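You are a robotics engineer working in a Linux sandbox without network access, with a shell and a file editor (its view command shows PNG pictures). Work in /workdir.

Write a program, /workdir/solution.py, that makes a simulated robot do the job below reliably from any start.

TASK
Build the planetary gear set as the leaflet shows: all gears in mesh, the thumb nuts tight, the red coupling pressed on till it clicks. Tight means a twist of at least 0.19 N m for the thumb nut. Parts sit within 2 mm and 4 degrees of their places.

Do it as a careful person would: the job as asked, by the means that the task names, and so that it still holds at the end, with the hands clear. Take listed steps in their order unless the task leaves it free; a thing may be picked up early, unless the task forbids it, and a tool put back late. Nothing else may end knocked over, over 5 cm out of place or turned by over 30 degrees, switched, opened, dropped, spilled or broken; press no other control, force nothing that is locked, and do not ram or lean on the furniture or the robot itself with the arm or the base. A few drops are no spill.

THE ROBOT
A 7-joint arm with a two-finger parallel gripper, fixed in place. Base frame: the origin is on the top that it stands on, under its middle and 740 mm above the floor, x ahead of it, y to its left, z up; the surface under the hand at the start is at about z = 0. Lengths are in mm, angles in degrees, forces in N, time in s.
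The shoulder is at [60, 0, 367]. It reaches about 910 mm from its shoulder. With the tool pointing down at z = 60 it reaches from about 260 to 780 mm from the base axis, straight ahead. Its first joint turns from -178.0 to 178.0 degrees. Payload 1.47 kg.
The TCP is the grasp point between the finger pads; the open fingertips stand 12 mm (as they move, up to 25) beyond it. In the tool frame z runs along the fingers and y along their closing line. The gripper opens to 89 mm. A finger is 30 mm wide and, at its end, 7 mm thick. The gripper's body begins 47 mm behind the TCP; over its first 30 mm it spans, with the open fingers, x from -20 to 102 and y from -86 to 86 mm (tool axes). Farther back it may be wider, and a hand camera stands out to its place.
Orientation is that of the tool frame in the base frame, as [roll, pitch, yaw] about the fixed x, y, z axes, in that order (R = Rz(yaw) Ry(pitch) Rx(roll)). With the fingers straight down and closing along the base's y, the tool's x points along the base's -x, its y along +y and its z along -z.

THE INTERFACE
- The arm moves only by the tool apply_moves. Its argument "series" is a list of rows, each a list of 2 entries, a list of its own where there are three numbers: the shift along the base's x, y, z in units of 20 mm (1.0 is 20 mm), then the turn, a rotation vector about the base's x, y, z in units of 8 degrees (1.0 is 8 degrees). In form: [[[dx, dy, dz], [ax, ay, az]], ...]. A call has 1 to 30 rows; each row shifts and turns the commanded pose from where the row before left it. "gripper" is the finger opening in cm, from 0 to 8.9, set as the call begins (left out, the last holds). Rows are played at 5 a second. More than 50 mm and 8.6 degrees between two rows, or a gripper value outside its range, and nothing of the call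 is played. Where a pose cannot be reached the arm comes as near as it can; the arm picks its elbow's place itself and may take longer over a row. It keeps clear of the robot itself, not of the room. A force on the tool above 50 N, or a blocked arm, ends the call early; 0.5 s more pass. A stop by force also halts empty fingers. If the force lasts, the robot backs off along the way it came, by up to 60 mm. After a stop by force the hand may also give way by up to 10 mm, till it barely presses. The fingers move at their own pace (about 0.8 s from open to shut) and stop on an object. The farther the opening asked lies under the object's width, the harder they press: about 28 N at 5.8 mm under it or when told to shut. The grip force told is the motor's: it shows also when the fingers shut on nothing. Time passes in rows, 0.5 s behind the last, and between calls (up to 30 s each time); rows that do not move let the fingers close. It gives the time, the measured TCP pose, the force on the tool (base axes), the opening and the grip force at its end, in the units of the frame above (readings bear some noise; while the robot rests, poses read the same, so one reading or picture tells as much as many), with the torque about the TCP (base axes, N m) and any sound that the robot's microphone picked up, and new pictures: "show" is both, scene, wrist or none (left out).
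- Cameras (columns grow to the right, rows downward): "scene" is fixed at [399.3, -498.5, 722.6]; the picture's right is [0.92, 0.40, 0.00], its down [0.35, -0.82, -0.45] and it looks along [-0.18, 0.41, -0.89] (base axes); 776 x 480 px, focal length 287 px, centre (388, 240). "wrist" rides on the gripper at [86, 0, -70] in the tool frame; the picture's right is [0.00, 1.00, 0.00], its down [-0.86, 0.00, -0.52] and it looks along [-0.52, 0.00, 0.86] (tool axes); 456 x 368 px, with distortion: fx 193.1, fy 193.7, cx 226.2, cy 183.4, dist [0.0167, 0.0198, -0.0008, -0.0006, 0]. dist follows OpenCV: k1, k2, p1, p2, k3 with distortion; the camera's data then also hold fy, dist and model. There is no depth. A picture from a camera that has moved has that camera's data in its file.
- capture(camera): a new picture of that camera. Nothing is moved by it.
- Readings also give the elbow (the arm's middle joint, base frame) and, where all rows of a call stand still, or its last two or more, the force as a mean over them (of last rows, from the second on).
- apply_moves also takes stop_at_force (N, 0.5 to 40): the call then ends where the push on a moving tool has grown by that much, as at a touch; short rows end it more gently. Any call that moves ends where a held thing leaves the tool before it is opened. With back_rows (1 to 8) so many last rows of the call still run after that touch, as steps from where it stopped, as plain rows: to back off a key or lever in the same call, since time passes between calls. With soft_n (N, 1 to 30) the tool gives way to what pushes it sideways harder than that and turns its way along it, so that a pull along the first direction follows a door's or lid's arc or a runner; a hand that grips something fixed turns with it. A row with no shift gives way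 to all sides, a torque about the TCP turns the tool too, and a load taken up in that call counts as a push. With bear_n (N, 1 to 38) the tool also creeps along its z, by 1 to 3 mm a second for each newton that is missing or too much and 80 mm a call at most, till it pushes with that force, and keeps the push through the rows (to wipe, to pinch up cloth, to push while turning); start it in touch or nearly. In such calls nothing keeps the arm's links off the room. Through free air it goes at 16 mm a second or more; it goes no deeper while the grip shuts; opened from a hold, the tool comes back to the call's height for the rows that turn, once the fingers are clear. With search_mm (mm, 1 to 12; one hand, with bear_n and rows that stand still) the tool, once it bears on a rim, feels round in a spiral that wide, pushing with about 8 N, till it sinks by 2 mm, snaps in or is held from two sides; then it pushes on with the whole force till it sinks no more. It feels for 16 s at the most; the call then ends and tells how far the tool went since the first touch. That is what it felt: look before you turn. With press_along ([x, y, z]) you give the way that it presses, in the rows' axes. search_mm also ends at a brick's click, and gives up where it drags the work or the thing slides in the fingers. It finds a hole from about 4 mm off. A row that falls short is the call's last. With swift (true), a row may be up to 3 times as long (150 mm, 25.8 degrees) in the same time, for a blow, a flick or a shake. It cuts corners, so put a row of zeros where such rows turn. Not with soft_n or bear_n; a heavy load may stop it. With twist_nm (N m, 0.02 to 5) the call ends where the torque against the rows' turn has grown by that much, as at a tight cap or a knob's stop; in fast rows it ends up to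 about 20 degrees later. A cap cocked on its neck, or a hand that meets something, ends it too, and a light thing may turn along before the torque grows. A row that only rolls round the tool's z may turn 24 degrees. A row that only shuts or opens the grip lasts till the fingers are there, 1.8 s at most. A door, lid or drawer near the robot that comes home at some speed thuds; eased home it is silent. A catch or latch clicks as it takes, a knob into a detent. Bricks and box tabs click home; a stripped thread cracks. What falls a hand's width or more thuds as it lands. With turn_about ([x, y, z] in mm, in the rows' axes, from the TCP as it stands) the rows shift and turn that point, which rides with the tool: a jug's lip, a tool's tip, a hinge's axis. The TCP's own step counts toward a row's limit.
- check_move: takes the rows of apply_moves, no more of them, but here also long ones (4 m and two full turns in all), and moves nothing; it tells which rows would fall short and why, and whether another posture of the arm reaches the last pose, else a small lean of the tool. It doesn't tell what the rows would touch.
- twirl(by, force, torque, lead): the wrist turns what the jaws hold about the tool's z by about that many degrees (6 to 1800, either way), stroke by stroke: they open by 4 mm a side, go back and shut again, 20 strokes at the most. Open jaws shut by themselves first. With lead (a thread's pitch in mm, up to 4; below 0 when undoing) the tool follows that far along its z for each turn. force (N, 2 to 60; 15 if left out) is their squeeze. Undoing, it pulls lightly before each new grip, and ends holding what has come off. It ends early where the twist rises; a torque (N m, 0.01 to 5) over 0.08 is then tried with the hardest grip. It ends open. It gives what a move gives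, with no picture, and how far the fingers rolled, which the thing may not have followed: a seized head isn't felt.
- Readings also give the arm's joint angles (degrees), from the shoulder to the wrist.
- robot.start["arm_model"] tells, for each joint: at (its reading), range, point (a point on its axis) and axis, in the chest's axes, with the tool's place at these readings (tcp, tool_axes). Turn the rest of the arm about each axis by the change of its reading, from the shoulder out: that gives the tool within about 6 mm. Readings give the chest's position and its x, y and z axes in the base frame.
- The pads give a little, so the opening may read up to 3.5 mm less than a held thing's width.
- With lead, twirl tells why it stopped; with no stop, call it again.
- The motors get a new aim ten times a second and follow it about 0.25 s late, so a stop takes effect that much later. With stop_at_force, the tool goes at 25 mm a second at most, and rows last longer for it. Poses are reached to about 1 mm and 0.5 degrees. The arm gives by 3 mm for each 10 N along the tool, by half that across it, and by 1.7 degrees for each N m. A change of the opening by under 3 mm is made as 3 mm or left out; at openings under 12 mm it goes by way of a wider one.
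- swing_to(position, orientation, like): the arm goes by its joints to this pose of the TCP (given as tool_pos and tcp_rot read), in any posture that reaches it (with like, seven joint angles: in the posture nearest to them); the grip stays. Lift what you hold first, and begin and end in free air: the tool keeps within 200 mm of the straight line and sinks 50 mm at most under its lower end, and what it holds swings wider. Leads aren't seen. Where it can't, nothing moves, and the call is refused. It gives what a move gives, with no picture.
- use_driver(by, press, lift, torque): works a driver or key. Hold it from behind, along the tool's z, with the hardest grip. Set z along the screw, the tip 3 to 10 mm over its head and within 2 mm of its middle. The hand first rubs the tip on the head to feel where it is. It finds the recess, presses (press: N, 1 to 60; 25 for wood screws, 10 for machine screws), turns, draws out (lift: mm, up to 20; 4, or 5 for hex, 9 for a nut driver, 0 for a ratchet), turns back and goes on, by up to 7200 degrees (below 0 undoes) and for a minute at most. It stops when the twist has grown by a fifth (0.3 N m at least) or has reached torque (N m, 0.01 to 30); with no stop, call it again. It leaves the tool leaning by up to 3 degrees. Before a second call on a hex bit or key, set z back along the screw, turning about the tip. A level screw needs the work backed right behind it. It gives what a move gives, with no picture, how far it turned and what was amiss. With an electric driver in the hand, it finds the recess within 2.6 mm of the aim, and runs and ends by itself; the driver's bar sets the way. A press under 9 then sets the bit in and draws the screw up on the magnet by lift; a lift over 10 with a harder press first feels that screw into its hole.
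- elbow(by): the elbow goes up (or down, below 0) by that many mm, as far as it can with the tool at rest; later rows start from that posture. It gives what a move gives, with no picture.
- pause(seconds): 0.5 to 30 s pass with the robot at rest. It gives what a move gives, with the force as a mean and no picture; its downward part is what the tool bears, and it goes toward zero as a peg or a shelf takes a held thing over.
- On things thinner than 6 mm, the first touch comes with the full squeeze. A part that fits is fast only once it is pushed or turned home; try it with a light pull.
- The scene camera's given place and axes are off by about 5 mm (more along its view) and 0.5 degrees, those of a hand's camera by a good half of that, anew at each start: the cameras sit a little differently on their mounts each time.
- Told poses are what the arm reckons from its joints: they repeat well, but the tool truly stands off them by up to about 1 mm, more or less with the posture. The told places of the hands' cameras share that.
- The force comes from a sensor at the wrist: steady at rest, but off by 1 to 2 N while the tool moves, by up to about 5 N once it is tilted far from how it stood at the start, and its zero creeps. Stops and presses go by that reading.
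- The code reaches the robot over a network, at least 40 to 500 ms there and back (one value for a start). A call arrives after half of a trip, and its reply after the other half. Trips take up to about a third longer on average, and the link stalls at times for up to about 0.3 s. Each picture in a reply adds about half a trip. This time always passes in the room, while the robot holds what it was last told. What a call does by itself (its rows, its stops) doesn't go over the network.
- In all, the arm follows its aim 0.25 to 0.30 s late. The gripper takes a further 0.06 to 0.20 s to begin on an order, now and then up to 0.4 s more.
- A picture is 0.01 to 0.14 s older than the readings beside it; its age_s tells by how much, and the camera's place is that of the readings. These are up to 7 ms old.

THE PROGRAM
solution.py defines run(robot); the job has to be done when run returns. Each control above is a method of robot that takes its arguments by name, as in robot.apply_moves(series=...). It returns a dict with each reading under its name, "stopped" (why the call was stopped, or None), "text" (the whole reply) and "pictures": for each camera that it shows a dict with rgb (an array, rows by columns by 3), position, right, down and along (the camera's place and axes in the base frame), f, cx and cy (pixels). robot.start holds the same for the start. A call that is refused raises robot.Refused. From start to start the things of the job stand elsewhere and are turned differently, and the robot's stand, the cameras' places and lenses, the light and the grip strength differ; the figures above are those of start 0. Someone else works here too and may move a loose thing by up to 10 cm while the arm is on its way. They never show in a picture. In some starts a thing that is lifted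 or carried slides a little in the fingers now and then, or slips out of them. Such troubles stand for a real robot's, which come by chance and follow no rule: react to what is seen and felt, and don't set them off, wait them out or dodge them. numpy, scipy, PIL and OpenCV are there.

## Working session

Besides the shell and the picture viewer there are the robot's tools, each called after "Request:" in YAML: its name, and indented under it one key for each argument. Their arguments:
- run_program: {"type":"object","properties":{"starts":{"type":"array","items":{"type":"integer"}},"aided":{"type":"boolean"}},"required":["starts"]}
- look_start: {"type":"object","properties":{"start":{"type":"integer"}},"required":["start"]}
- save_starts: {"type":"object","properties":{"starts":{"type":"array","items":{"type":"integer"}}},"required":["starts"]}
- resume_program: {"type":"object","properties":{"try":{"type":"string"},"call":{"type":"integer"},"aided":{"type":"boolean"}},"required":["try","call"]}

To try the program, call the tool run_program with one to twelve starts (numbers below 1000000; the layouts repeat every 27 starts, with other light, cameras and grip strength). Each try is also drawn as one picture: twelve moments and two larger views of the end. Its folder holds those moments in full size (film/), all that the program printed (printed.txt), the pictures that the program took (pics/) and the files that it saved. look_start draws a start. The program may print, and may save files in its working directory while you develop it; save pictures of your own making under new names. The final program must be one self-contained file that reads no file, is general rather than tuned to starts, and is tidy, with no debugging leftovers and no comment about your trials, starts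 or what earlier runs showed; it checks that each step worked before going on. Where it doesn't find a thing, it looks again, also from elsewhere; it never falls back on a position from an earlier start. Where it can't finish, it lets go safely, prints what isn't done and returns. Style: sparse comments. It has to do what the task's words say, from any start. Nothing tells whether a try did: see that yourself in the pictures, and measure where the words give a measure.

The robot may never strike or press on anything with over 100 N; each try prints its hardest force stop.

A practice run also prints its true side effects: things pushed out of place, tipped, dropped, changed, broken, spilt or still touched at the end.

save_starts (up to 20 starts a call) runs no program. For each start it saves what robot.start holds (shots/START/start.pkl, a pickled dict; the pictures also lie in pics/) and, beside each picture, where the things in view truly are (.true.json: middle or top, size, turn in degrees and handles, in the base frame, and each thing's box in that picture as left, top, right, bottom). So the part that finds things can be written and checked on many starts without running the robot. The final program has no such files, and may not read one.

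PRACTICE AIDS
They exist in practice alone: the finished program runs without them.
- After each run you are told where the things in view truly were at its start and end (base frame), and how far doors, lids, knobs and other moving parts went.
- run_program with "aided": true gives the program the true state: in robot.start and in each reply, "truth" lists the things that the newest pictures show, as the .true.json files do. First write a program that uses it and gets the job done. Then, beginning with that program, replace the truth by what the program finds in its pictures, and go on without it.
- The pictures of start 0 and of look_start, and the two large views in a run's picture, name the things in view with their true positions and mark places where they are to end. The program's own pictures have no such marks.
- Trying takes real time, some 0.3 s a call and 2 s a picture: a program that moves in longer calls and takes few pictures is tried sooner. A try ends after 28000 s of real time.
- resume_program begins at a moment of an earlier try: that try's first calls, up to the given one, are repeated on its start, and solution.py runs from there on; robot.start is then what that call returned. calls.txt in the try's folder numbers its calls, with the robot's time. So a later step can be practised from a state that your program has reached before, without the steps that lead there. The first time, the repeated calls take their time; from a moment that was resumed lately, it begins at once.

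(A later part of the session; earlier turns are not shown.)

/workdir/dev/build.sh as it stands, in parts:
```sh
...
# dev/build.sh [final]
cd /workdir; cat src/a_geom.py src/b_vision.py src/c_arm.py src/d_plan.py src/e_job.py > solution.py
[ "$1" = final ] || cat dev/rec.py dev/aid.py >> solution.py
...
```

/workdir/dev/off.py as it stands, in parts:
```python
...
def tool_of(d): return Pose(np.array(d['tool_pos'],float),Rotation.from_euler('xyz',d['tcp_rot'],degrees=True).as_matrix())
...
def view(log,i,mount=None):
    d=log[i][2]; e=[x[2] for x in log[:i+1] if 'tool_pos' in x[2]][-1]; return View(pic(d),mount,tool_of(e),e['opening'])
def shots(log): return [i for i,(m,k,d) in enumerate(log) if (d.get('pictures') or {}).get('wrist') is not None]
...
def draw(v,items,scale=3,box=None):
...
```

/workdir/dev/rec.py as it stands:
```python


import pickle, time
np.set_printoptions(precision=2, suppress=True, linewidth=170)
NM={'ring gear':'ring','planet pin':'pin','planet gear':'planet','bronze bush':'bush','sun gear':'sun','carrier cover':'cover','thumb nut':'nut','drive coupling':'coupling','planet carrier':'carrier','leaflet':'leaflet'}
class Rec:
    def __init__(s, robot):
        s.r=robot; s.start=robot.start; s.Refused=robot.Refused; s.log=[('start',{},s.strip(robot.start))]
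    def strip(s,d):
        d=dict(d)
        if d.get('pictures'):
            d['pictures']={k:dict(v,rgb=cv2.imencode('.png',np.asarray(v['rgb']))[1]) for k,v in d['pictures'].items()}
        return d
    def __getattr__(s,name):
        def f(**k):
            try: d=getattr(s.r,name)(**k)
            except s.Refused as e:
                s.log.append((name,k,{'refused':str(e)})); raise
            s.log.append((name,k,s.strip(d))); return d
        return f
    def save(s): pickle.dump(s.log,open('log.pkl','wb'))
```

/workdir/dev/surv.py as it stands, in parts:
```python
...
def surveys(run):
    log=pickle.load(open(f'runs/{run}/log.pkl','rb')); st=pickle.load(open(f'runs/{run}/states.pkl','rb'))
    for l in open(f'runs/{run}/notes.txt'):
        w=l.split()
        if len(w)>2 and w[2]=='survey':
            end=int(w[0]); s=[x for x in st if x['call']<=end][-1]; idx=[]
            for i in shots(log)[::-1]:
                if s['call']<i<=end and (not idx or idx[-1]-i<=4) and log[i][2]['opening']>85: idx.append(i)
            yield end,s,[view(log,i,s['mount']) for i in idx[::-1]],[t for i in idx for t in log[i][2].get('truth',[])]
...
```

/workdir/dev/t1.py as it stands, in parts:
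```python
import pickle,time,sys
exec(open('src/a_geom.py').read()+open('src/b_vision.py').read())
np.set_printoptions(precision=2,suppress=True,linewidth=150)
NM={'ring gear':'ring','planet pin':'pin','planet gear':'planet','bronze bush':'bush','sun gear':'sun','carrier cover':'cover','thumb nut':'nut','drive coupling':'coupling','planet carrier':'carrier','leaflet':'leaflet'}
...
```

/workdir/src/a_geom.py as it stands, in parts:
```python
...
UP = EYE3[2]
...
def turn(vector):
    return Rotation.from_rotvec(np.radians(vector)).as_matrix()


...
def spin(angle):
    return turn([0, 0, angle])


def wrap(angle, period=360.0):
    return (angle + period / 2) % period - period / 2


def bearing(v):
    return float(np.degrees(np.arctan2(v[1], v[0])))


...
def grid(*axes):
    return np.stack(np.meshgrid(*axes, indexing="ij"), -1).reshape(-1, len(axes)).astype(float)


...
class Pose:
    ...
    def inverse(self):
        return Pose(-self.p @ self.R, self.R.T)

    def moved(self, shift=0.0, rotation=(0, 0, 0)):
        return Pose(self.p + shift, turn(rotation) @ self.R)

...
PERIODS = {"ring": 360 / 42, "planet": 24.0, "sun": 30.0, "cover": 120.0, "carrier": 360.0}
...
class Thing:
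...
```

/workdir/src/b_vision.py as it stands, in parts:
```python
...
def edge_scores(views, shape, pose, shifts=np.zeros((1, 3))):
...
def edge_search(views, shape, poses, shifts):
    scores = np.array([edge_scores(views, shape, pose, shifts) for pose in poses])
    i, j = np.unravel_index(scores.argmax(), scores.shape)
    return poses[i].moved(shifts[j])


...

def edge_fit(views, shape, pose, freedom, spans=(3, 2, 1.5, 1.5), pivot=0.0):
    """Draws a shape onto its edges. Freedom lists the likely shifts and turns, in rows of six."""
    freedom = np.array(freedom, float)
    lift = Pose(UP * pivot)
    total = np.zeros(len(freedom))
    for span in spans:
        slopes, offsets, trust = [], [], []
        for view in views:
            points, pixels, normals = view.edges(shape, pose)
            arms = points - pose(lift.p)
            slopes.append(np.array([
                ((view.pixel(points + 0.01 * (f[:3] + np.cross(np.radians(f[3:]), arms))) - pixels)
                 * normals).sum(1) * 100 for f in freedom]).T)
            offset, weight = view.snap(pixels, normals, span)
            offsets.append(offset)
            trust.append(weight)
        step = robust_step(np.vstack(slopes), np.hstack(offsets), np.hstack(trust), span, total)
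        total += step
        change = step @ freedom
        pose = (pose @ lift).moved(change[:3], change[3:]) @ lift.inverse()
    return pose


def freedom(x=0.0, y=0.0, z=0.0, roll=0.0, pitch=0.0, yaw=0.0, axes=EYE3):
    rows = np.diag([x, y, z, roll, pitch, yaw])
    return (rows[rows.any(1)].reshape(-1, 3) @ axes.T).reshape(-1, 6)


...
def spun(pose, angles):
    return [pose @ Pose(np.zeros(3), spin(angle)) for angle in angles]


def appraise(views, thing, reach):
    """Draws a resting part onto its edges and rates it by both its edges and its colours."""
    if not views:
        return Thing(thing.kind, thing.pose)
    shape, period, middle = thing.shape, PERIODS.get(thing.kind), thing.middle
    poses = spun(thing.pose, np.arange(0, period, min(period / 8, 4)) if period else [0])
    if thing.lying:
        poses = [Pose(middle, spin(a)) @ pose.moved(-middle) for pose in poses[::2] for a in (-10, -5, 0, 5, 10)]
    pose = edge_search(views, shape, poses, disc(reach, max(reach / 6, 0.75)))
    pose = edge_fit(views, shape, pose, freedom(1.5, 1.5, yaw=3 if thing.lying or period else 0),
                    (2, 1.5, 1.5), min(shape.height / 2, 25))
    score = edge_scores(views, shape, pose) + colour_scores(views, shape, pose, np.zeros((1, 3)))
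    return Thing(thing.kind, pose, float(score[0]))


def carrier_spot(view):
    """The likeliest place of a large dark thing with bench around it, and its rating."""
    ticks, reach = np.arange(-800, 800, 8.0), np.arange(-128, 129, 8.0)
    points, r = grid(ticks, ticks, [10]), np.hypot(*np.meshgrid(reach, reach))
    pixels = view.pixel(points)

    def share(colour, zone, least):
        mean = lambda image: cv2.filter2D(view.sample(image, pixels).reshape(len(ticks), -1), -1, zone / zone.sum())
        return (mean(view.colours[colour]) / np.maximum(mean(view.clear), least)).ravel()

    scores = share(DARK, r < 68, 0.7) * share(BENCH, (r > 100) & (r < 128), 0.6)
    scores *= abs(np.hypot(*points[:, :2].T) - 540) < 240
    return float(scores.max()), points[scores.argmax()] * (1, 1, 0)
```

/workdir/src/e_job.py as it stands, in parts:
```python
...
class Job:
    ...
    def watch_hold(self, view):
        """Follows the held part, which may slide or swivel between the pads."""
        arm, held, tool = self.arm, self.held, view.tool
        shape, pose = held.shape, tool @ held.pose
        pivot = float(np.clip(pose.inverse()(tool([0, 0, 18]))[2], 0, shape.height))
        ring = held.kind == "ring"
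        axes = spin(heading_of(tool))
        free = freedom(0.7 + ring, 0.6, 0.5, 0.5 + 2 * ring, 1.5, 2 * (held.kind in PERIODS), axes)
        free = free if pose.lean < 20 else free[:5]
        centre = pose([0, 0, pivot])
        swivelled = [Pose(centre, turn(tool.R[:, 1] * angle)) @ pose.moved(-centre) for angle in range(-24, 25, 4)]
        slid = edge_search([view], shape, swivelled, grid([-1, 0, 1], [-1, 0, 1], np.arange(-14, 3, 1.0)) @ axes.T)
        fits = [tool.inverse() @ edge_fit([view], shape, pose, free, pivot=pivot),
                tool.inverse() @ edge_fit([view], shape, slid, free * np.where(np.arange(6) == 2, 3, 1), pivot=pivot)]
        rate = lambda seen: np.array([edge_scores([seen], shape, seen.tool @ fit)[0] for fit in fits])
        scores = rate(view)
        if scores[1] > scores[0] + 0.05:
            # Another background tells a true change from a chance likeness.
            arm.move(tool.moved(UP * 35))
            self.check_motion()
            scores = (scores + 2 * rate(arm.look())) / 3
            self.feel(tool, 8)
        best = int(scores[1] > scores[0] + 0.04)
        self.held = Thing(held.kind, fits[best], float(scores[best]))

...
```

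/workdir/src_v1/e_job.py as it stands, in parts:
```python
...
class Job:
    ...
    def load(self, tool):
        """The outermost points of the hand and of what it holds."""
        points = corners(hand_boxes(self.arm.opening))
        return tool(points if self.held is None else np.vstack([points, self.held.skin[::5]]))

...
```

```bash
cd /workdir && python3 - <<'E'
import pickle,numpy as np
log=pickle.load(open('runs/015_start5/log.pkl','rb'))
print([t for t in log[800][2].get('truth',[]) if t['name']=='thumb nut'][:1])
def show(log,a,b):
    for i in range(a,b):
        m,k,d=log[i]
        p=np.array(d['tool_pos']); T=[t for t in d.get('truth',[]) if t['name']=='thumb nut']
        t=min(T,key=lambda t:np.hypot(*(np.array(t['centre'])-p)[:2])) if T else None
        c=[t for t in d.get('truth',[]) if t['name']=='planet carrier']
        s=np.array(k['series'],float)
        print(i,round(s[:,1,2].sum()*8,1),k.get('gripper',''),k.get('twist_nm',''),'yaw',d['tcp_rot'][2],'M',d['moment'][2],'op',d['opening'],'F',d['wrist_force'],t and (t['yaw'],t['foot_top_z']),c and c[0]['yaw'],'STOP' if d['stopped'] else '')
show(log,772,807)
print(log[781][2]['stopped'])
E
```

```text
[{'name': 'thumb nut', 'centre': [488.0, 69.0, 65.0], 'size': [25.0, 25.0, 24.0], 'yaw': 170.0, 'tilt': 0, 'foot_top_z': [53.0, 77.0]}]
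772 -99.9  0.1 yaw -118.1 M 0.01 op 23.0 F [-2.2, -3.1, 0.8] (84.0, [54.0, 78.0]) 21.0 
773 99.9 3.0  yaw -17.7 M -0.02 op 29.4 F [0.2, -0.8, -0.8] (84.0, [54.0, 78.0]) 21.0 
774 0.0 0.0  yaw -18.1 M 0.0 op 24.3 F [-0.5, -3.3, -0.7] (84.0, [54.0, 78.0]) 21.0 
775 -100.1  0.1 yaw -117.8 M -0.03 op 24.0 F [-2.6, -4.2, 1.0] (-13.0, [54.0, 78.0]) 21.0 
776 99.6 3.0  yaw -18.1 M -0.03 op 30.4 F [0.1, -0.5, -1.0] (-13.0, [54.0, 78.0]) 21.0 
777 0.0 0.0  yaw -18.5 M -0.01 op 25.0 F [0.0, -3.3, -0.7] (-13.0, [54.0, 78.0]) 21.0 
778 -99.7  0.1 yaw -117.9 M 0.01 op 25.0 F [-3.4, -5.2, 0.8] (-112.0, [54.0, 78.0]) 21.0 
779 99.7 3.0  yaw -18.1 M -0.01 op 30.1 F [0.0, -0.5, -1.3] (-112.0, [54.0, 78.0]) 21.0 
780 0.0 0.0  yaw -18.5 M -0.03 op 25.0 F [-0.6, -3.2, -0.5] (-112.0, [54.0, 78.0]) 21.0 
781 -99.7  0.1 yaw -83.8 M -0.04 op 25.0 F [-0.3, 1.5, -0.9] (-178.0, [53.0, 77.0]) 21.0 STOP
782 -2.0   yaw -85.9 M 0.07 op 25.0 F [0.9, 1.7, -1.1] (180.0, [53.0, 77.0]) 21.0 
783 -2.0   yaw -87.8 M 0.07 op 25.0 F [0.2, 1.6, -1.1] (178.0, [53.0, 77.0]) 21.0 
784 -2.0   yaw -89.9 M 0.05 op 25.0 F [0.1, 3.1, -0.9] (176.0, [53.0, 77.0]) 21.0 
785 -2.0   yaw -91.7 M 0.15 op 25.0 F [0.2, 2.4, -1.1] (174.0, [53.0, 77.0]) 21.0 
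786 -2.0   yaw -93.7 M 0.18 op 25.0 F [0.4, 2.7, -1.3] (172.0, [53.0, 77.0]) 21.0 
787 -2.0   yaw -95.7 M 0.12 op 25.0 F [0.0, 3.0, -1.4] (172.0, [53.0, 77.0]) 21.0 
788 -2.0   yaw -97.5 M 0.15 op 25.0 F [0.8, 1.8, -1.2] (171.0, [53.0, 77.0]) 21.0 
789 -2.0   yaw -99.8 M 0.18 op 25.0 F [0.4, 0.5, -0.5] (171.0, [53.0, 77.0]) 21.0 
790 -2.0   yaw -101.7 M 0.15 op 25.0 F [-0.2, -0.3, -0.4] (171.0, [53.0, 77.0]) 21.0 
791 -2.0   yaw -103.8 M 0.14 op 25.0 F [0.0, -0.7, -0.6] (171.0, [53.0, 77.0]) 21.0 
792 -2.0   yaw -106.0 M 0.11 op 25.0 F [0.4, -0.7, -1.0] (170.0, [53.0, 77.0]) 21.0 
793 -2.0   yaw -108.0 M 0.07 op 25.0 F [0.3, 1.2, -1.1] (170.0, [53.0, 77.0]) 21.0 
794 -2.0   yaw -110.1 M 0.07 op 24.3 F [-2.7, 0.2, 0.1] (170.0, [53.0, 77.0]) 21.0 
795 -2.0   yaw -112.2 M 0.03 op 24.3 F [-3.2, -0.2, 0.3] (170.0, [53.0, 77.0]) 21.0 
796 -2.0   yaw -113.8 M 0.03 op 24.0 F [-2.9, -0.7, 0.5] (170.0, [53.0, 77.0]) 21.0 
797 -2.0   yaw -116.2 M 0.0 op 24.0 F [-2.8, -0.9, 0.3] (170.0, [53.0, 77.0]) 21.0 
798 -2.0   yaw -118.2 M -0.05 op 23.7 F [-2.7, 0.5, -0.2] (170.0, [53.0, 77.0]) 21.0 
799 100.0 3.0  yaw -18.0 M -0.02 op 30.1 F [-0.3, -1.0, -1.4] (170.0, [53.0, 77.0]) 21.0 
800 0.0 0.0  yaw -17.9 M 0.01 op 25.0 F [0.7, 1.6, -1.2] (170.0, [53.0, 77.0]) 21.0 
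801 -100.3  0.1 yaw -38.2 M -0.13 op 23.0 F [1.0, 0.2, -1.0] (163.0, [53.0, 77.0]) 21.0 STOP
802 -2.0   yaw -39.2 M 0.15 op 23.0 F [0.1, -0.5, -0.9] (163.0, [53.0, 77.0]) 21.0 
803 -2.0   yaw -41.0 M 0.32 op 23.0 F [0.3, -1.1, -1.1] (163.0, [53.0, 77.0]) 21.0 
804 0.0 3.0  yaw -41.8 M -0.02 op 29.4 F [-0.2, -0.8, -1.0] (163.0, [53.0, 77.0]) 21.0 
805 0.0   yaw -41.7 M -0.02 op 29.4 F [-0.1, -1.2, -1.1] (163.0, [53.0, 77.0]) 21.0 
806 53.3 7.0  yaw 11.9 M -0.01 op 69.4 F [0.1, -1.0, -0.8] (163.0, [53.0, 77.0]) 21.0 
stopped in row 5: the torque grew by the amount asked; the commanded pose is now the measured one
```

```bash
cd /workdir && echo 23; sed -n 1,26p runs/015_start23/notes.txt | cut -c1-200; echo 10; grep -n -A12 "fit sun" runs/015_start10/notes.txt | head -24 | cut -c1-330; grep -B3 -A12 "STOP" runs/015_start10/notes.txt | cut -c1-200 | head -30; grep -B2 "ring is not" runs/015_start{10,4}/notes.txt | cut -c1-200
```

```text
23
2 t5   call swing_to {} [473.8  -0.3 329.7] | None | []
4 t7 place_carrier True 0.7 err[ 1.8 -1.2  0.5] lean 0.0/0 dyaw -0.0
10 t22 calib [-0.87  1.13  0.3  -0.11 -0.07 -0.02] 0.65 err[0.2 0.2 0.5] lean 0.0/0 dyaw 0.1
10 t22 ==== fit ring 0
26 t46 survey 14 cover 1.59 [789. -96.   0.] 0; planet 1.58 [284.  64.   0.] 0; nut 1.56 [396. 112.   0.] 0; nut 1.56 [198.  85.   0.] 0; planet 1.54 [472. 123.   0.] 0; nut 1.49 [372. 168.   0.] 0; r
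29 t76  feel left -0.39 side [ 0.15 -0.11] F [-0.1  0.1  0. ] False
30 t77 sight ring 1.54 edge 0.71 moved [ 0.18 -0.11  0.  ] err[ 0.6  0.1 -0. ] lean 0.0/0 dyaw -0.3
33 t80  feel left 2.41 side [-0.04 -0.3 ] F [-0.1  0.2  0.2] True
35 t83 GRASP ring [682.63 131.1    0.  ] tilt 0.0 cost -6.31 op 15.6 gf 28.5 off [0.26 0.2  0.51] q [18. 56. -1. 84.  2. 40. -6.]
38 t89  feel left 0.18 side [ 0.65 -0.01] F [ 0.1  0.5 -4.5] False
39 t90 hold ring 0.3 [-0.82 57.   26.02] err[ 1.3 -2.5  1.2] lean 1.0/1 dyaw 2.4
39 t90 track True [497.09  -6.86   0.58] -168.85
41 t93  feel left -0.55 side [0.83 0.17] F [-0.2  0.1 -4.9] False
45 t98  feel left 0.2 side [0.1 0.2] F [-0.1  0.  -4.8] False
45 t98 hold ring 0.48 [-2.07 55.47 24.23] err[1.5 0.2 2.8] lean 1.1/0 dyaw 0.9
45 t98 track True [497.09  -6.85   0.91] -168.62
49 t102  feel left 9.38 side [0.85 0.09] F [ 0.3 -0.3 -2.8] True
50 t119   call apply_moves {'bear_n': 8, 'search_mm': 4, 'press_along': [0, 0, -1]} [537.3  32.4  51.3] | None | ['the tool went since the first touch: [0.2, -1.4, 0.1]']
52 t134   call apply_moves {'bear_n': 8, 'search_mm': 4, 'press_along': [0, 0, -1]} [526.7  28.5  48. ] | stopped in row 3: it sank and bears again, or is held from two sides; the commanded pose is no
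53 t134 INSERT ring 0 True foot [ 8.89  6.11 26.28] q [ 20.  34. -14. 126.  12.  25.  35.]
57 t140 track True [496.86  -7.15   0.08] -168.88
57 t140  match ring 0.28 err[ 7.9  7.8 -1.9] lean 0.0/4 dyaw 3.2
59 t144 track True [496.91  -6.83  -0.12] -169.04
59 t144  match ring 0.21 err[ 7.9  8.2 -2.1] lean 0.0/4 dyaw 3.7
61 t150 track True [497.08  -7.04  -0.15] -169.0
61 t150  match ring 0.31 err[ 8.1  8.  -2.2] lean 0.0/4 dyaw 3.4
10
170:291 t496 ==== fit sun 0
171-294 t502  feel left 0.28 side [-0.   0.1] F [-0.1 -0.3 -0.4] False
172-295 t503 sight sun 0.55 edge 0.55 moved [ 0.78 -0.91 -0.  ] err[ 0.7 -0.9  1. ] lean 104.0/103 dyaw 5.6
173-295 t503 RECOVER <run_path>.Trouble: the sun is not where it was seen
174:297 t506 ==== fit sun 0
175-317 t539 survey 6 nut 1.62 [579. 396.   0.] 0; cover 1.56 [159. 243.   0.] 0; nut 1.56 [382. 545.   0.] 0; coupling 1.44 [199. 344.   0.] 0; nut 1.36 [664. 533.   0.] 0; sun 0.90 [485. 473.  22.] 104
176-320 t557  feel left -0.1 side [-0.9  -0.18] F [ 0.  -0.9 -0.8] False
177-321 t558 sight sun 0.55 edge 0.55 moved [ 0.53 -1.02  0.  ] err[ 0.6 -1.   1. ] lean 104.0/103 dyaw -14.7
178-321 t558 RECOVER <run_path>.Trouble: the sun is not where it was seen
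179:323 t561 ==== fit sun 0
180-325 t567   call swing_to {} [370.7 283.5 240.8] | None | []
181-345 t598 survey 6 nut 1.62 [579. 396.   0.] 0; nut 1.57 [382. 545.   0.] 0; cover 1.56 [159. 243.   0.] 0; coupling 1.42 [199. 345.   0.] 0; nut 1.37 [664. 533.   0.] 0; sun 0.84 [496. 459.   0.] 0
182-348 t612 sight sun 0.49 edge 0.26 moved [4.64 2.76 0.  ] err[-7.9 12.2 21.5] lean 0.0/103 dyaw 9.8
183-348 t612 RECOVER <run_path>.Trouble: the sun is not where it was seen
184:350 t615 ==== fit sun 0
185-370 t646 survey 6 nut 1.62 [579. 396.   0.] 0; cover 1.57 [159. 243.   0.] 0; nut 1.56 [382. 545.   0.] 0; coupling 1.44 [199. 345.   0.] 0; nut 1.36 [664. 533.   0.] 0; sun 0.73 [275. 528.   0.] 0
186-373 t662 sight sun 0.35 edge 0.19 moved [6.03 0.11 0.  ] err[-227.5   78.3   21.5] lean 0.0/103 dyaw -3.6
187-373 t662 RECOVER <run_path>.Trouble: the sun is not where it was seen
188:375 t664 ==== fit sun 0
189-377 t669   call swing_to {} [369.9 283.4 239.8] | None | []
190-397 t698 survey 6 nut 1.56 [578. 397.   0.] 0; cover 1.55 [159. 243.   0.] 0; nut 1.49 [382. 545.   0.] 0; coupling 1.45 [199. 345.   0.] 0; nut 1.36 [664. 533.   0.] 0; sun 0.81 [317. 566.   0.] 0
191-400 t713 sight sun 0.3 edge 0.23 moved [-3.06 -2.05  0.  ] err[-195.6  113.9   21.5] lean 0.0/103 dyaw 2.7
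192-400 t713 RECOVER <run_path>.Trouble: the sun is not where it was seen
193:402 t716 ==== fit sun 0
242 t410 sight planet 1.54 edge 0.6 moved [0.84 0.26 0.  ] err[ 0.7 -1.3  0.3] lean 0.0/0 dyaw 0.9
245 t413  feel left -0.24 side [-0.06 -0.42] F [-1.   0.7 -0.3] False
246 t414 GRASP planet [575.69 566.71   0.  ] tilt 20.0 cost 21.6 op 21.6 gf 27.5 off [ 0.14 -0.22  0.31] q [ 40.  74.  13.  55. -20.  33.   9.]
247 t416   STOP [577.8 567.4  91.7] [-0.8  0.6 -0.2] stopped in row 4: the held thing left the tool; the commanded pose is now the measured one
247 t416 RECOVER <run_path>.Slip: the planet slipped out of the fingers
249 t419 ==== fit planet 2
269 t451 survey 7 nut 1.60 [578. 396.   0.] 0; planet 1.56 [576. 562.   0.] 0; cover 1.55 [159. 243.   0.] 0; nut 1.50 [664. 533.   0.] 0; nut 1.49 [382. 545.   0.] 0; coupling 1.43 [199. 345.   0.] 0
272 t468  feel left 0.22 side [-0.48 -0.3 ] F [-0.3  0.9 -0.5] False
273 t469 sight planet 1.48 edge 0.56 moved [ 0.26 -0.05  0.  ] err[ 0.  -0.8  0.3] lean 0.0/0 dyaw 0.2
276 t472  feel left -0.43 side [-0.18  0.59] F [-0.4  0.5 -0.6] False
277 t474 GRASP planet [576.03 562.19   0.  ] tilt 20.0 cost 21.65 op 21.6 gf 28.0 off [-0.38  0.39 -0.69] q [ 37.  75.  20.  55. -36.  36.  29.]
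280 t480 hold planet 0.55 [-15.09   0.55  40.69] err[ 0.1 -1.1  0.1] lean 0.3/0 dyaw 0.3
280 t480  match ring 0.67 err[ 0.1 -0.9  0. ] lean 0.0/0 dyaw 0.7
280 t480 track True [418.07 327.09   0.02] 41.29
282 t482  feel left -0.15 side [ 0.26 -0.98] F [-0.3  0.9 -2.1] False
283 t483 hold planet 0.6 [-15.19   0.52  40.64] err[ 0.4 -1.1 -0.4] lean 0.2/1 dyaw 0.3
runs/015_start10/notes.txt-29 t74  feel left 0.71 side [-0.15  0.22] F [0.2 0.  0.1] False
runs/015_start10/notes.txt-30 t75 sight ring 0.08 edge 0.07 moved [ 0.57 -0.88  0.  ] err[-75.4  -1.8  -0. ] lean 0.0/0 dyaw 1.1
runs/015_start10/notes.txt:30 t75 RECOVER <run_path>.Trouble: the ring is not where it was seen
--
runs/015_start4/notes.txt-29 t86  feel left 0.61 side [ 0.09 -0.03] F [-0.3  0.  -0.6] False
runs/015_start4/notes.txt-30 t88 sight ring 0.02 edge 0.06 moved [-2.4  -1.93  0.  ] err[ 40.2 -62.4  -0. ] lean 0.0/0 dyaw -1.8
runs/015_start4/notes.txt:30 t88 RECOVER <run_path>.Trouble: the ring is not where it was seen
```

```bash
cd /workdir && for s in 20 14 5; do echo $s; grep -B8 -A6 "left the tool" runs/015_start$s/notes.txt | cut -c1-190 | head -17; done; echo 22; grep -A5 "fit pin 2" runs/015_start22/notes.txt | cut -c1-200 | head -12;  grep -B4 -A4 "missed the nut" runs/015_start5/notes.txt | cut -c1-200
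```

```text
20
75 t174 INSERT bush 0 True foot [4.32 1.72 6.94] q [ 11.  28.  -4. 140.  18.  10. -41.]
79 t181  match ring 0.71 err[-1.5  0.3  0.2] lean 0.0/0 dyaw -0.1
79 t181 track True [486.5   40.26   0.19] -182.38
79 t181  match bush 0.76 err[-0.5  0.3  0.4] lean 0.0/0
79 t181 ==== fit pin 0
82 t185 sight pin 1.29 edge 0.46 moved [0.07 0.18 0.  ] err[-1.5 -0.7  0. ] lean 0.0/0
85 t189  feel left -0.33 side [-0.39 -0.71] F [ 0.  -0.2  0.2] False
86 t190 GRASP pin [503.49 164.31   0.  ] tilt 0.0 cost -6.9 op 12.0 gf 28.1 off [-0.39 -0.81 -0.32] q [ 29.  31.  -8. 127.  11.  22.  -8.]
88 t194   STOP [484.7   7.  137.8] [0.1 0.3 0.3] stopped in row 6: the held thing left the tool; the commanded pose is now the measured one
88 t194 RECOVER <run_path>.Slip: the pin slipped out of the fingers
92 t200  match ring 0.7 err[-1.5  0.4  0.1] lean 0.0/0 dyaw -0.1
92 t200 track True [486.52  40.41   0.08] -182.33
92 t200  match pin 0.19 err[  6.1 -21.3   3.1] lean 0.0/110
94 t205  match ring 0.71 err[-1.6  0.3 -0.1] lean 0.0/0 dyaw -0.1
94 t205 track True [486.43  40.29  -0.07] -182.37
14
104 t202 INSERT pin 1 True foot [-0.36  0.35  5.23] q [  6.  20.  -4. 146.   6.  14.  18.]
108 t208  match ring 0.72 err[ 0.8 -0.8 -0. ] lean 0.0/0 dyaw -0.6
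108 t208 track True [460.83 -25.78  -0.  ] -84.0
108 t208  match pin 0.7 err[ 1.  -0.5 -0. ] lean 0.0/0
108 t208 ==== fit pin 2
111 t214 sight pin 1.34 edge 0.5 moved [ 0.21 -1.46  0.  ] err[ 1.2 -1.5  0. ] lean 0.0/0
114 t218  feel left -0.01 side [ 0.68 -0.2 ] F [-0.2 -0.3  0.3] False
115 t219 GRASP pin [ 193.22 -260.5     0.  ] tilt 0.0 cost -3.3 op 12.1 gf 27.4 off [ 0.48 -0.   -0.02] q [-49.  13.  -8. 162.  24.   5. -78.]
116 t221   STOP [ 193.4 -260.5  102.9] [-0.2 -0.1 -0.2] stopped in row 4: the held thing left the tool; the commanded pose is now the measured one
116 t221 RECOVER <run_path>.Slip: the pin slipped out of the fingers
118 t225 ==== fit pin 2
138 t260 survey 10 nut 1.62 [211.  61.   0.] 0; cover 1.60 [ 615. -189.    0.] 0; planet 1.59 [ 428. -154.    0.] 0; nut 1.58 [267. -51.   0.] 0; planet 1.55 [ 363. -187.    0.] 0; coupling 
141 t283 sight pin 0.54 edge 0.19 moved [ 5.14 -2.77  0.  ] err[  93.5 -286.5   -5. ] lean 0.0/0
141 t283 RECOVER <run_path>.Trouble: the pin is not where it was seen
143 t286 ==== fit pin 2
5
103 t218 INSERT pin 0 True foot [ 0.05 -0.66  5.45] q [ 26.  24.  -7. 138.   9.  17. -12.]
107 t225  match ring 0.66 err[-0.2  0.9  0.4] lean 0.0/0 dyaw -0.5
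107 t225 track True [476.82 104.87   0.36] 21.76
107 t225  match pin 0.56 err[0.3 1.2 0.4] lean 0.0/0
107 t225 ==== fit pin 1
110 t231 sight pin 1.41 edge 0.56 moved [0.33 0.09 0.  ] err[0.5 1.  0. ] lean 0.0/0
113 t235  feel left 0.26 side [ 1.06 -0.25] F [-0.3 -0.4 -0.2] False
114 t236 GRASP pin [624.54  71.05   0.  ] tilt 0.0 cost -6.3 op 12.2 gf 28.0 off [ 0.66 -0.45  0.18] q [ 15.  43.  -8. 103.  10.  34. -17.]
116 t240   STOP [624.3  71.2 109.1] [-0.4  0.  -0.7] stopped in row 1: the held thing left the tool; the commanded pose is now the measured one
116 t240 RECOVER <run_path>.Slip: the pin slipped out of the fingers
118 t243 ==== fit pin 1
138 t281 survey 11 planet 1.59 [663.  -8.   0.] 0; nut 1.55 [ 673. -102.    0.] 0; cover 1.54 [224. 147.  -0.] 0; planet 1.54 [829.  31.  -0.] 0; planet 1.53 [523. -70.   0.] 0; nut 1.53 [ 5
141 t303 sight pin 1.17 edge 0.38 moved [0.49 0.82 0.  ] err[0.6 0.4 0. ] lean 0.0/0
144 t307  feel left 0.27 side [ 0.02 -0.02] F [-0.6 -0.4  0.3] False
145 t309 GRASP pin [770.61 -85.57   0.  ] tilt 5.0 cost 0.2 op 11.5 gf 28.1 off [-0.18 -0.12  0.27] q [-3. 68. -7. 58.  8. 50. -4.]
--
821 t1725   call apply_moves {'bear_n': 8, 'search_mm': 4, 'press_along': [0, 0, -1]} [474.9 103.2 104. ] | None | ['the tool went since the first touch: [-0.9, -0.1, -4.8]']
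22
135 t248 ==== fit pin 2
138 t255  feel left -0.08 side [-0.22 -0.04] F [1.2 0.4 0.5] False
139 t256 sight pin 1.15 edge 0.49 moved [ 0.56 -0.39  0.  ] err[ 0.5 -0.3 -0.5] lean 97.0/97
139 t256 RECOVER <run_path>.Trouble: there is no room for the fingers at the pin
141 t259 ==== fit pin 2
157 t287 survey 10 cover 1.55 [ 722. -163.    0.] 0; nut 1.54 [365.  12.   0.] 0; planet 1.48 [ 472. -166.    0.] 0; nut 1.48 [ 243. -120.    0.] 0; nut 1.44 [ 442. -245.    0.] 0; planet 1.38 [370. -
160 t310  feel left 0.41 side [0.69 0.45] F [1.1 0.6 0.4] False
161 t310 sight pin 1.18 edge 0.47 moved [ 2.32 -1.24  0.  ] err[ 0.4 -0.9 -0.5] lean 97.0/97
161 t310 RECOVER <run_path>.Trouble: there is no room for the fingers at the pin
163 t314 ==== fit pin 2
179 t341 survey 10 nut 1.55 [365.  12.   0.] 0; cover 1.54 [ 722. -163.    0.] 0; planet 1.48 [ 472. -166.    0.] 0; nut 1.47 [ 243. -121.    0.] 0; nut 1.45 [ 442. -245.    0.] 0; planet 1.38 [370. -
182 t364  feel left 0.32 side [-0.24 -0.14] F [0.9 0.6 0.4] False
428 t946 ==== fit nut 0
431 t953  feel left 0.61 side [-0.25  0.44] F [ 0.2 -1.  -0.7] False
432 t954 sight nut 1.53 edge 0.72 moved [-0.67  0.88  0.  ] err[ 0.2  0.2 -0.3] lean 0.0/0
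435 t958  feel left -0.9 side [-0.18  0.25] F [ 0.2 -0.5 -0.5] False
436 t960 RECOVER <run_path>.Trouble: the fingers missed the nut
438 t963 ==== fit nut 0
458 t1000 survey 4 nut 1.58 [633. -58.   0.] 0; nut 1.54 [708.  73.   0.] 0; nut 1.52 [ 674. -102.    0.] 0; coupling 1.43 [345. 149.   0.] 0
461 t1012  feel left 0.79 side [-0.26  0.21] F [ 0.2 -0.4 -0.7] False
462 t1013 sight nut 1.56 edge 0.63 moved [-0.03  1.11  0.  ] err[-0.5  0.7 -0.3] lean 0.0/0
```

```bash
cd /workdir && cat > /tmp/v.py <<'E'
exec(open('dev/off.py').read())
def L(r): return pickle.load(open(f'runs/{r}/log.pkl','rb'))
def crop(log,i,p,h=70,s=3):
    v=view(log,i); return draw(v,[],s,(np.array(p,float),h))
l20=L('015_start20'); l14=L('015_start14'); l10=L('015_start10'); l23=L('015_start23'); l22=L('015_start22')
ims=[crop(l20,i,[482,30,25]) for i in (92,94,96) if i in shots(l20)]
s=[i for i in shots(l14) if 118<i<=138]
s=sorted(s,key=lambda i:np.linalg.norm(view(l14,i).eye-[196,-234,15]))[:2]
ims+=[crop(l14,i,[196,-234,15]) for i in s]
ims+=[crop(l10,295,[509,450,13]),crop(l23,45,[497,-7,30],105,2),crop(l22,139,[245,-273,9])]
while len(ims)%4: ims.append(ims[0]*0)
cv2.imwrite('/tmp/m.png',np.vstack([np.hstack(ims[k:k+4]) for k in range(0,len(ims),4)]))
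print([t for t in l14[s[0]][2]['truth'] if t['name']=='planet pin'])
print([t for t in l20[92][2]['truth'] if t['name']=='planet pin'])
E
python3 /tmp/v.py
```

```text
Traceback (most recent call last):
  File "/tmp/v.py", line 10, in <module>
    ims+=[crop(l10,295,[509,450,13]),crop(l23,45,[497,-7,30],105,2),crop(l22,139,[245,-273,9])]
                                     ~~~~^^^^^^^^^^^^^^^^^^^^^^^^^^
  File "/tmp/v.py", line 4, in crop
    v=view(log,i); return draw(v,[],s,(np.array(p,float),h))
  File "<string>", line 10, in view
  File "<string>", line 8, in pic
KeyError: 'wrist'
```

View /tmp/m.png

```text
The path /tmp/m.png does not exist. Please provide a valid path.
```

```bash
cd /workdir && sed -i 's/crop(l23,45,/crop(l23,42,/' /tmp/v.py && python3 /tmp/v.py
```

```text
[{'name': 'planet pin', 'centre': [440.0, 2.0, 30.0], 'size': [20.0, 20.0, 50.0], 'yaw': -109.0, 'tilt': 0, 'foot_top_z': [5.0, 55.0]}, {'name': 'planet pin', 'centre': [196.0, -234.0, 15.0], 'size': [20.0, 20.0, 50.0], 'yaw': -7.0, 'tilt': 68, 'foot_top_z': [-5.0, 35.0]}, {'name': 'planet pin', 'centre': [493.0, -22.0, 30.0], 'size': [20.0, 20.0, 50.0], 'yaw': -77.0, 'tilt': 0, 'foot_top_z': [5.0, 55.0]}]
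[{'name': 'planet pin', 'centre': [479.0, 28.0, 27.0], 'size': [20.0, 20.0, 50.0], 'yaw': 149.0, 'tilt': 110, 'foot_top_z': [8.0, 47.0]}, {'name': 'planet pin', 'centre': [158.0, 19.0, 25.0], 'size': [20.0, 20.0, 50.0], 'yaw': 26.0, 'tilt': 0, 'foot_top_z': [0.0, 50.0]}, {'name': 'planet pin', 'centre': [378.0, -85.0, 25.0], 'size': [20.0, 20.0, 50.0], 'yaw': -18.0, 'tilt': 0, 'foot_top_z': [0.0, 50.0]}]
```

View /tmp/m.png

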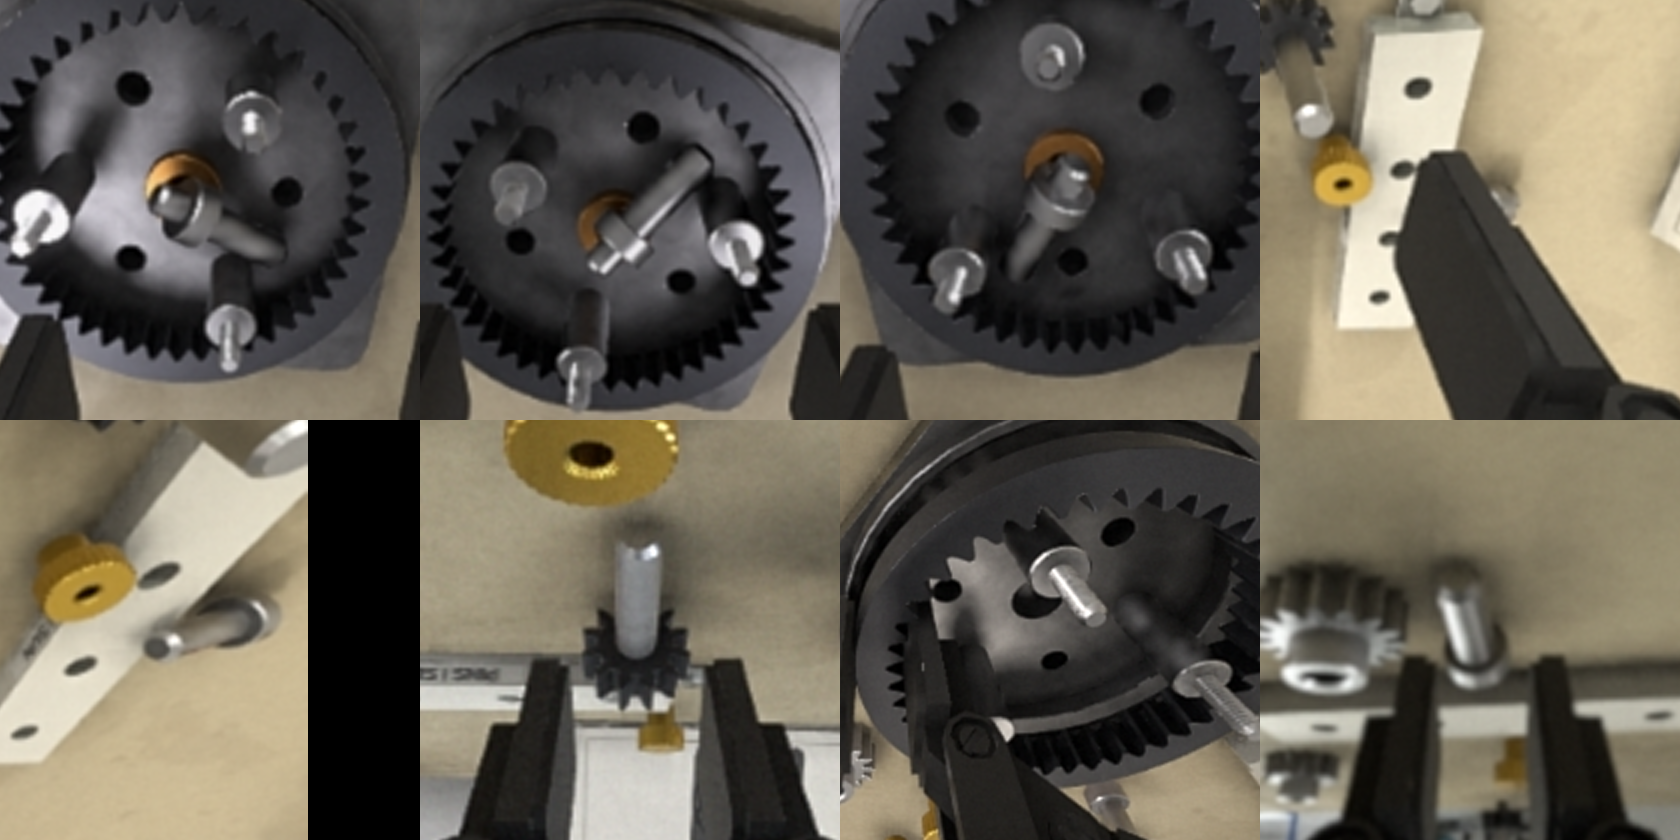

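```bash
cd /workdir && grep -h "hold ring\|INSERT ring" runs/01[45]_*/notes.txt | cut -c1-110 | paste - - - | sed 's/[0-9]* t[0-9]* //g; s/hold ring//g' | cut -c1-230; grep -A3 "GRASP ring" runs/015_start{4,20}/notes.txt | cut -c1-200 | head -3; grep -h -B1 "INSERT ring" runs/01[45]_*/notes.txt | grep feel | cut -c1-100
```

```text
 0.33 [  1.62 -57.    25.63] err[-0.3 -0.   1.2] lean 1.0/1 dyaw 1.0	 0.71 [  2.31 -57.37  26.75] err[ 0.8  0.1 -0.6] lean 2.0/2 dyaw 0.2	INSERT ring 0 True foot [ 1.1  -0.13 25.91] q [ 140.  -27. -146.  146.  -53.   17.   53.]
 0.62 [  1.23 -57.61  26.29] err[-1.   1.2  0. ] lean 0.5/1 dyaw 0.6	 0.67 [  1.48 -57.67  26.11] err[-0.7  0.5  0.1] lean 0.1/0 dyaw 0.5	INSERT ring 0 True foot [ 0.53 -0.47 25.42] q [-13.  29.  -7. 133.  12.  18.  -0.]
 0.23 [-1.13 57.03 25.  ] err[-0.4  1.9  2.5] lean 0.8/2 dyaw 1.4	 0.64 [-2.86 56.7  27.6 ] err[-1.3  0.7  0.3] lean 2.0/2 dyaw -0.2	INSERT ring 0 True foot [-0.16  0.65 26.47] q [ 17.  24.  -4. 144.  -2.  10. -32.]
 0.72 [ -0.38 -56.42  26.  ] err[0.9 0.2 0.3] lean 1.2/1 dyaw -0.2	 0.69 [ -0.18 -56.45  26.22] err[ 0.6 -0.2 -0.2] lean 0.3/0 dyaw -0.2	INSERT ring 0 True foot [-0.92  0.48 26.18] q [  8.  29.  -9. 134.  17.  19. -23.]
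 0.72 [-1.67 57.29 25.82] err[ 0.8 -0.1 -0. ] lean 0.6/1 dyaw 0.5	 0.67 [-1.59 57.58 25.87] err[ 0.6 -0.7  0.5] lean 0.3/0 dyaw 0.6	INSERT ring 0 True foot [ 0.28  0.28 24.94] q [ 34.  34.  14. 124. -20.  24.  14.]
 0.65 [ -0.78 -56.43  26.43] err[ 1.4 -1.1 -0. ] lean 0.6/1 dyaw 0.1	 0.68 [ -0.62 -56.17  26.63] err[ 1.1 -1.1 -0.1] lean 0.2/0 dyaw -0.4	INSERT ring 0 True foot [ 0.74 -0.05 25.57] q [ -3.  24.  -7. 143.  16.  13.  -8.]
 0.3 [-1.96 56.69 25.33] err[-0.7  0.8  0.1] lean 4.1/0 dyaw 3.9	 0.41 [-2.76 57.21 24.89] err[-0.8  0.5  0.6] lean 3.8/4 dyaw 3.8	INSERT ring 0 True foot [-0.58 -0.14 26.29] q [ 13.  24.  -1. 143.  -1.  12. -34.]
 0.57 [-0.54 56.52 26.71] err[-0.7  0.4  0.3] lean 0.6/1 dyaw 0.2	 0.6 [-0.48 56.3  26.56] err[0.2 1.  0.3] lean 0.3/0 dyaw 0.3	INSERT ring 0 True foot [-0.04  0.19 25.28] q [ -1.  32.   4. 127.  -8.  21.  -9.]
 0.3 [-0.82 57.   26.02] err[ 1.3 -2.5  1.2] lean 1.0/1 dyaw 2.4	 0.48 [-2.07 55.47 24.23] err[1.5 0.2 2.8] lean 1.1/0 dyaw 0.9	INSERT ring 0 True foot [ 8.89  6.11 26.28] q [ 20.  34. -14. 126.  12.  25.  35.]
 0.48 [  1.6  -57.46  26.92] err[ 0.6  0.9 -0.7] lean 2.0/0 dyaw 1.7	 0.66 [  2.44 -57.39  26.3 ] err[ 0.3 -0.6  0.3] lean 1.7/2 dyaw -0.3	INSERT ring 0 True foot [ 0.54  0.51 24.99] q [-55.  31.   1. 128.   1.  20.  12.]
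 0.65 [ -1.57 -56.11  26.93] err[ 0.6 -0.8 -0. ] lean 2.3/2 dyaw -0.4	 0.7 [ -1.71 -56.57  26.96] err[ 0.2 -0.2 -0.1] lean 0.2/0 dyaw 0.2	INSERT ring 0 True foot [ 0.22 -0.06 26.17] q [ -9.  31.  10. 128.  -8.  22. -45.]
 0.7 [ 0.74 56.62 26.8 ] err[ 0.1 -0.   0.6] lean 0.9/1 dyaw -0.7	 0.66 [ 1.02 56.62 26.82] err[-0.3  0.8  0.8] lean 0.3/0 dyaw -0.4	INSERT ring 0 True foot [ 0.69 -0.07 24.71] q [ 30.  27.  -7. 137.   8.  17.  -6.]
runs/015_start4/notes.txt:61 t162 GRASP ring [656.03 183.25   0.  ] tilt 0.0 cost -6.31 op 16.5 gf 27.9 off [0.17 0.32 0.01] q [10. 54.  2. 88. -2. 38.  6.]
runs/015_start4/notes.txt-64 t169  feel left 0.42 side [ 0.67 -0.34] F [ 0.   0.6 -5. ] False
runs/015_start4/notes.txt-65 t170 hold ring 0.65 [ -1.57 -56.11  26.93] err[ 0.6 -0.8 -0. ] lean 2.3/2 dyaw -0.4
44 t96  feel left 7.35 side [ 0.01 -0.99] F [-0.3 -0.2 -4.6] True
44 t98  feel left 7.02 side [-0.47 -0.27] F [ 0.3 -0.5 -2.9] True
44 t104  feel left 7.38 side [-0.01 -0.62] F [ 0.1 -0.7 -2.8] True
55 t118  feel left 7.25 side [ 1.04 -0.24] F [ 1.   0.5 -3.2] True
71 t150  feel left 6.54 side [0.19 0.31] F [ 0.2 -0.1 -2.6] True
45 t108  feel left 6.77 side [-0.14 -0.69] F [-0.6 -0.8 -2.9] True
51 t121  feel left 7.11 side [ 0.21 -0.02] F [ 0.2 -0.1 -2.6] True
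44 t103  feel left 6.45 side [0.19 0.04] F [ 0.3 -0.3 -2.7] True
56 t132  feel left 6.08 side [-0.13 -0.67] F [ 0.4  0.3 -2.8] True
72 t181  feel left 7.27 side [0.52 0.25] F [ 0.  -0.7 -4.9] True
42 t111  feel left 5.68 side [0.65 0.31] F [-0.6 -0.8 -2.9] True
```

```bash
cd /workdir && cp -r src src_v2 && python3 - <<'E'
def sub(path, old, new):
    s=open(path).read(); assert s.count(old)==1,(path,old,s.count(old)); open(path,'w').write(s.replace(old,new))
def between(path, a, b, new):
    s=open(path).read(); i=s.index(a); j=s.index(b,i); open(path,'w').write(s[:i]+new+s[j:])
V='src/b_vision.py'; J='src/e_job.py'
sub(V,'spans=(3, 2, 1.5, 1.5), pivot=0.0):','spans=(3, 2, 1.5, 1.5), pivot=(0, 0, 0)):')
sub(V,'lift = Pose(UP * pivot)','lift = Pose(np.array(pivot, float))')
sub(V,'(2, 1.5, 1.5), min(shape.height / 2, 25))','(2, 1.5, 1.5), thing.pose.inverse()(middle))')
sub(V,'''def carrier_spot(view):''','''def holds(view, held):
    """Two guesses at a held part's pose in the tool frame: near the last one, and slid or swivelled."""
    tool, shape, pose = view.tool, held.shape, view.tool @ held.pose
    axes = spin(bearing(tool.R[:, 1]) + 90)
    pivot = held.pose.inverse()([0, 0, 18])
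    shifts = lambda along, z: grid(np.arange(-along, along + 0.5), [-1, 0, 1], z) @ axes.T

    def swivelled(poses, angles, axis):
        centre = pose(pivot)
        return [Pose(centre, turn(tool.R[:, axis] * angle)) @ each.moved(-centre) for each in poses for angle in angles]

    if held.kind == "ring":
        # The pads settle between its teeth, and its far side droops.
        free = freedom(1, 0.5, 0.4, 1.5, 1.5, 1, axes)
        drooping = swivelled(spun(pose, np.arange(-4.2, 4.3, 1.05)), (-3, -1.5, 0, 1.5, 3), 0)
        pose = edge_search([view], shape, drooping, shifts(4, [0]))
    else:
        pivot = UP * np.clip(pivot[2], 0, shape.height)
        free = freedom(0.7, 0.6, 0.5, 0.5, 1.5, 2 * (held.kind in PERIODS), axes)
        free = free if pose.lean < 20 else free[:5]
    slid = edge_search([view], shape, swivelled([pose], range(-24, 25, 4), 1), shifts(1, np.arange(-14, 2)))
    return [tool.inverse() @ edge_fit([view], shape, start, free * (1, 1, gain, 1, 1, 1), pivot=pivot)
            for start, gain in ((pose, 1), (slid, 3))]


def carrier_spot(view):''')
between(J,'        arm, held, tool = self.arm, self.held, view.tool\n        shape, pose','        scores = rate(view)','''        arm, held, tool, fits = self.arm, self.held, view.tool, holds(view, self.held)
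        rate = lambda seen: np.array([edge_scores([seen], held.shape, seen.tool @ fit)[0] for fit in fits])
''')
E
cat > dev/ringh.py <<'E'
exec(open('dev/off.py').read())
import glob
for run in sorted(glob.glob('runs/01[45]_*')):
    log=pickle.load(open(run+'/log.pkl','rb')); mount=pickle.load(open(run+'/states.pkl','rb'))[0]['mount']
    N=[l.split() for l in open(run+'/notes.txt')]
    end=[int(w[0]) for w in N if w[2:4]==['INSERT','ring']][0]
    g=[int(w[0]) for w in N if w[2:4]==['GRASP','ring'] and int(w[0])<end][-1]
    S=shots(log); s=[i for i in S if i<g][-1]
    T=lambda i,n:[t for t in log[i][2]['truth'] if NM.get(t['name'])==n][0]
    t=T(s,'ring'); th=appraise([view(log,s,mount)],Thing('ring',Pose(np.array([*t['centre'][:2],0.]))),3)
    pose=tool_of(log[g][2]).inverse()@th.pose; held=Thing('ring',pose); out=run[5:]+f' prior {pose.p}'
    for i in [i for i in S if g<i<end][:2]:
        v=view(log,i,mount); F=holds(v,held); sc=[edge_scores([v],held.shape,v.tool@f)[0] for f in F]; held=Thing('ring',F[0]); P=v.tool@F[0]; t=T(i,'ring')
        out+=f" | {sc[0]:.2f} {sc[1]:.2f} {F[0].p.round(1)} err {(P([0,0,7])-t['centre']).round(1)} {P.lean:.1f}/{t['tilt']} {wrap(P.yaw-t['yaw'],360/42):.1f}"
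    print(out,flush=True)
E
python3 dev/ringh.py | sed 's/  */ /g'
```

```text
014_start11 prior [ 0.51 -56.38 25.6 ] | 0.68 0.67 [ 2.4 -57.3 26.5] err [0.6 0.3 0.3] 1.1/1 0.3 | 0.71 0.71 [ 2.3 -57.3 26.7] err [ 0.8 0.1 -0.5] 2.0/2 0.2
014_start18 prior [ 0.46 -57.12 25.2 ] | 0.62 0.61 [ 1.2 -57.6 26.3] err [-1. 1.2 0. ] 0.6/1 0.6 | 0.67 0.67 [ 1.5 -57.7 26.1] err [-0.7 0.6 0.1] 0.1/0 0.5
014_start20 prior [-0.22 56.84 25. ] | 0.64 0.65 [-3.3 56.9 27.7] err [-1.7 0.2 -0.2] 2.6/2 -0.3 | 0.65 0.65 [-3.1 56.9 27.7] err [-1.3 0.4 0.1] 2.1/2 -0.3
014_start8 prior [ 0.03 -56.04 25.3 ] | 0.72 0.72 [ -0.5 -56.6 26.2] err [0.8 0.4 0.1] 1.2/1 -0.2 | 0.69 0.69 [ -0.2 -56.5 26.2] err [ 0.6 -0.1 -0.3] 0.3/0 -0.2
015_start10 prior [-0.26 57. 25.8 ] | 0.72 0.72 [-1.8 57.5 26.1] err [ 0.9 -0.3 -0.3] 0.5/1 0.5 | 0.66 0.67 [-1.6 57.6 26. ] err [ 0.6 -0.8 0.4] 0.3/0 0.6
015_start14 prior [ -0.37 -56.69 25.6 ] | 0.65 0.65 [ -0.9 -56.6 26.6] err [ 1.4 -0.9 -0.2] 0.6/1 0.2 | 0.68 0.68 [ -0.6 -56.2 26.7] err [ 1.1 -1. -0.2] 0.2/0 -0.4
015_start20 prior [-0.15 57.61 23.9 ] | 0.64 0.65 [-3.4 57.2 25. ] err [-1.5 -0.1 0.5] 0.7/0 -0.6 | 0.62 0.62 [-3. 57.3 25. ] err [-1.4 -0.2 0.4] 0.5/0 -0.4
015_start22 prior [-0.68 57.02 26.2 ] | 0.56 0.56 [-0.6 56.4 26.7] err [-0.8 0.6 0.3] 0.2/1 0.5 | 0.60 0.61 [-0.5 56.2 26.6] err [0.1 1.1 0.3] 0.5/0 0.4
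015_start23 prior [-0.31 56.85 26.3 ] | 0.67 0.66 [-3.2 56.7 26.6] err [-0.2 -0.6 0.6] 0.7/1 0.4 | 0.67 0.68 [-2.7 56.8 26.4] err [ 0.3 -0.3 0.7] 0.4/0 0.3
015_start24 prior [ 0.12 -56.84 25.3 ] | 0.67 0.67 [ 2.4 -57.1 26. ] err [ 0.5 -0.9 0.2] 0.4/0 -0.3 | 0.68 0.68 [ 2.2 -57.3 26.2] err [ 0.2 -0.7 0.1] 0.6/0 -0.3
015_start4 prior [ -0.32 -56.41 25.9 ] | 0.66 0.66 [ -1.7 -56.3 27.3] err [ 0.4 -0.7 -0.4] 2.1/2 -0.4 | 0.70 0.70 [ -1.8 -56.6 27.1] err [ 0.1 -0.2 -0.2] 0.1/0 0.2
015_start5 prior [-0.03 56.31 26.3 ] | 0.70 0.70 [ 0.7 56.7 27. ] err [ 0. -0. 0.4] 0.8/1 -0.7 | 0.66 0.66 [ 1. 56.7 26.9] err [-0.3 0.8 0.7] 0.4/0 -0.3
```

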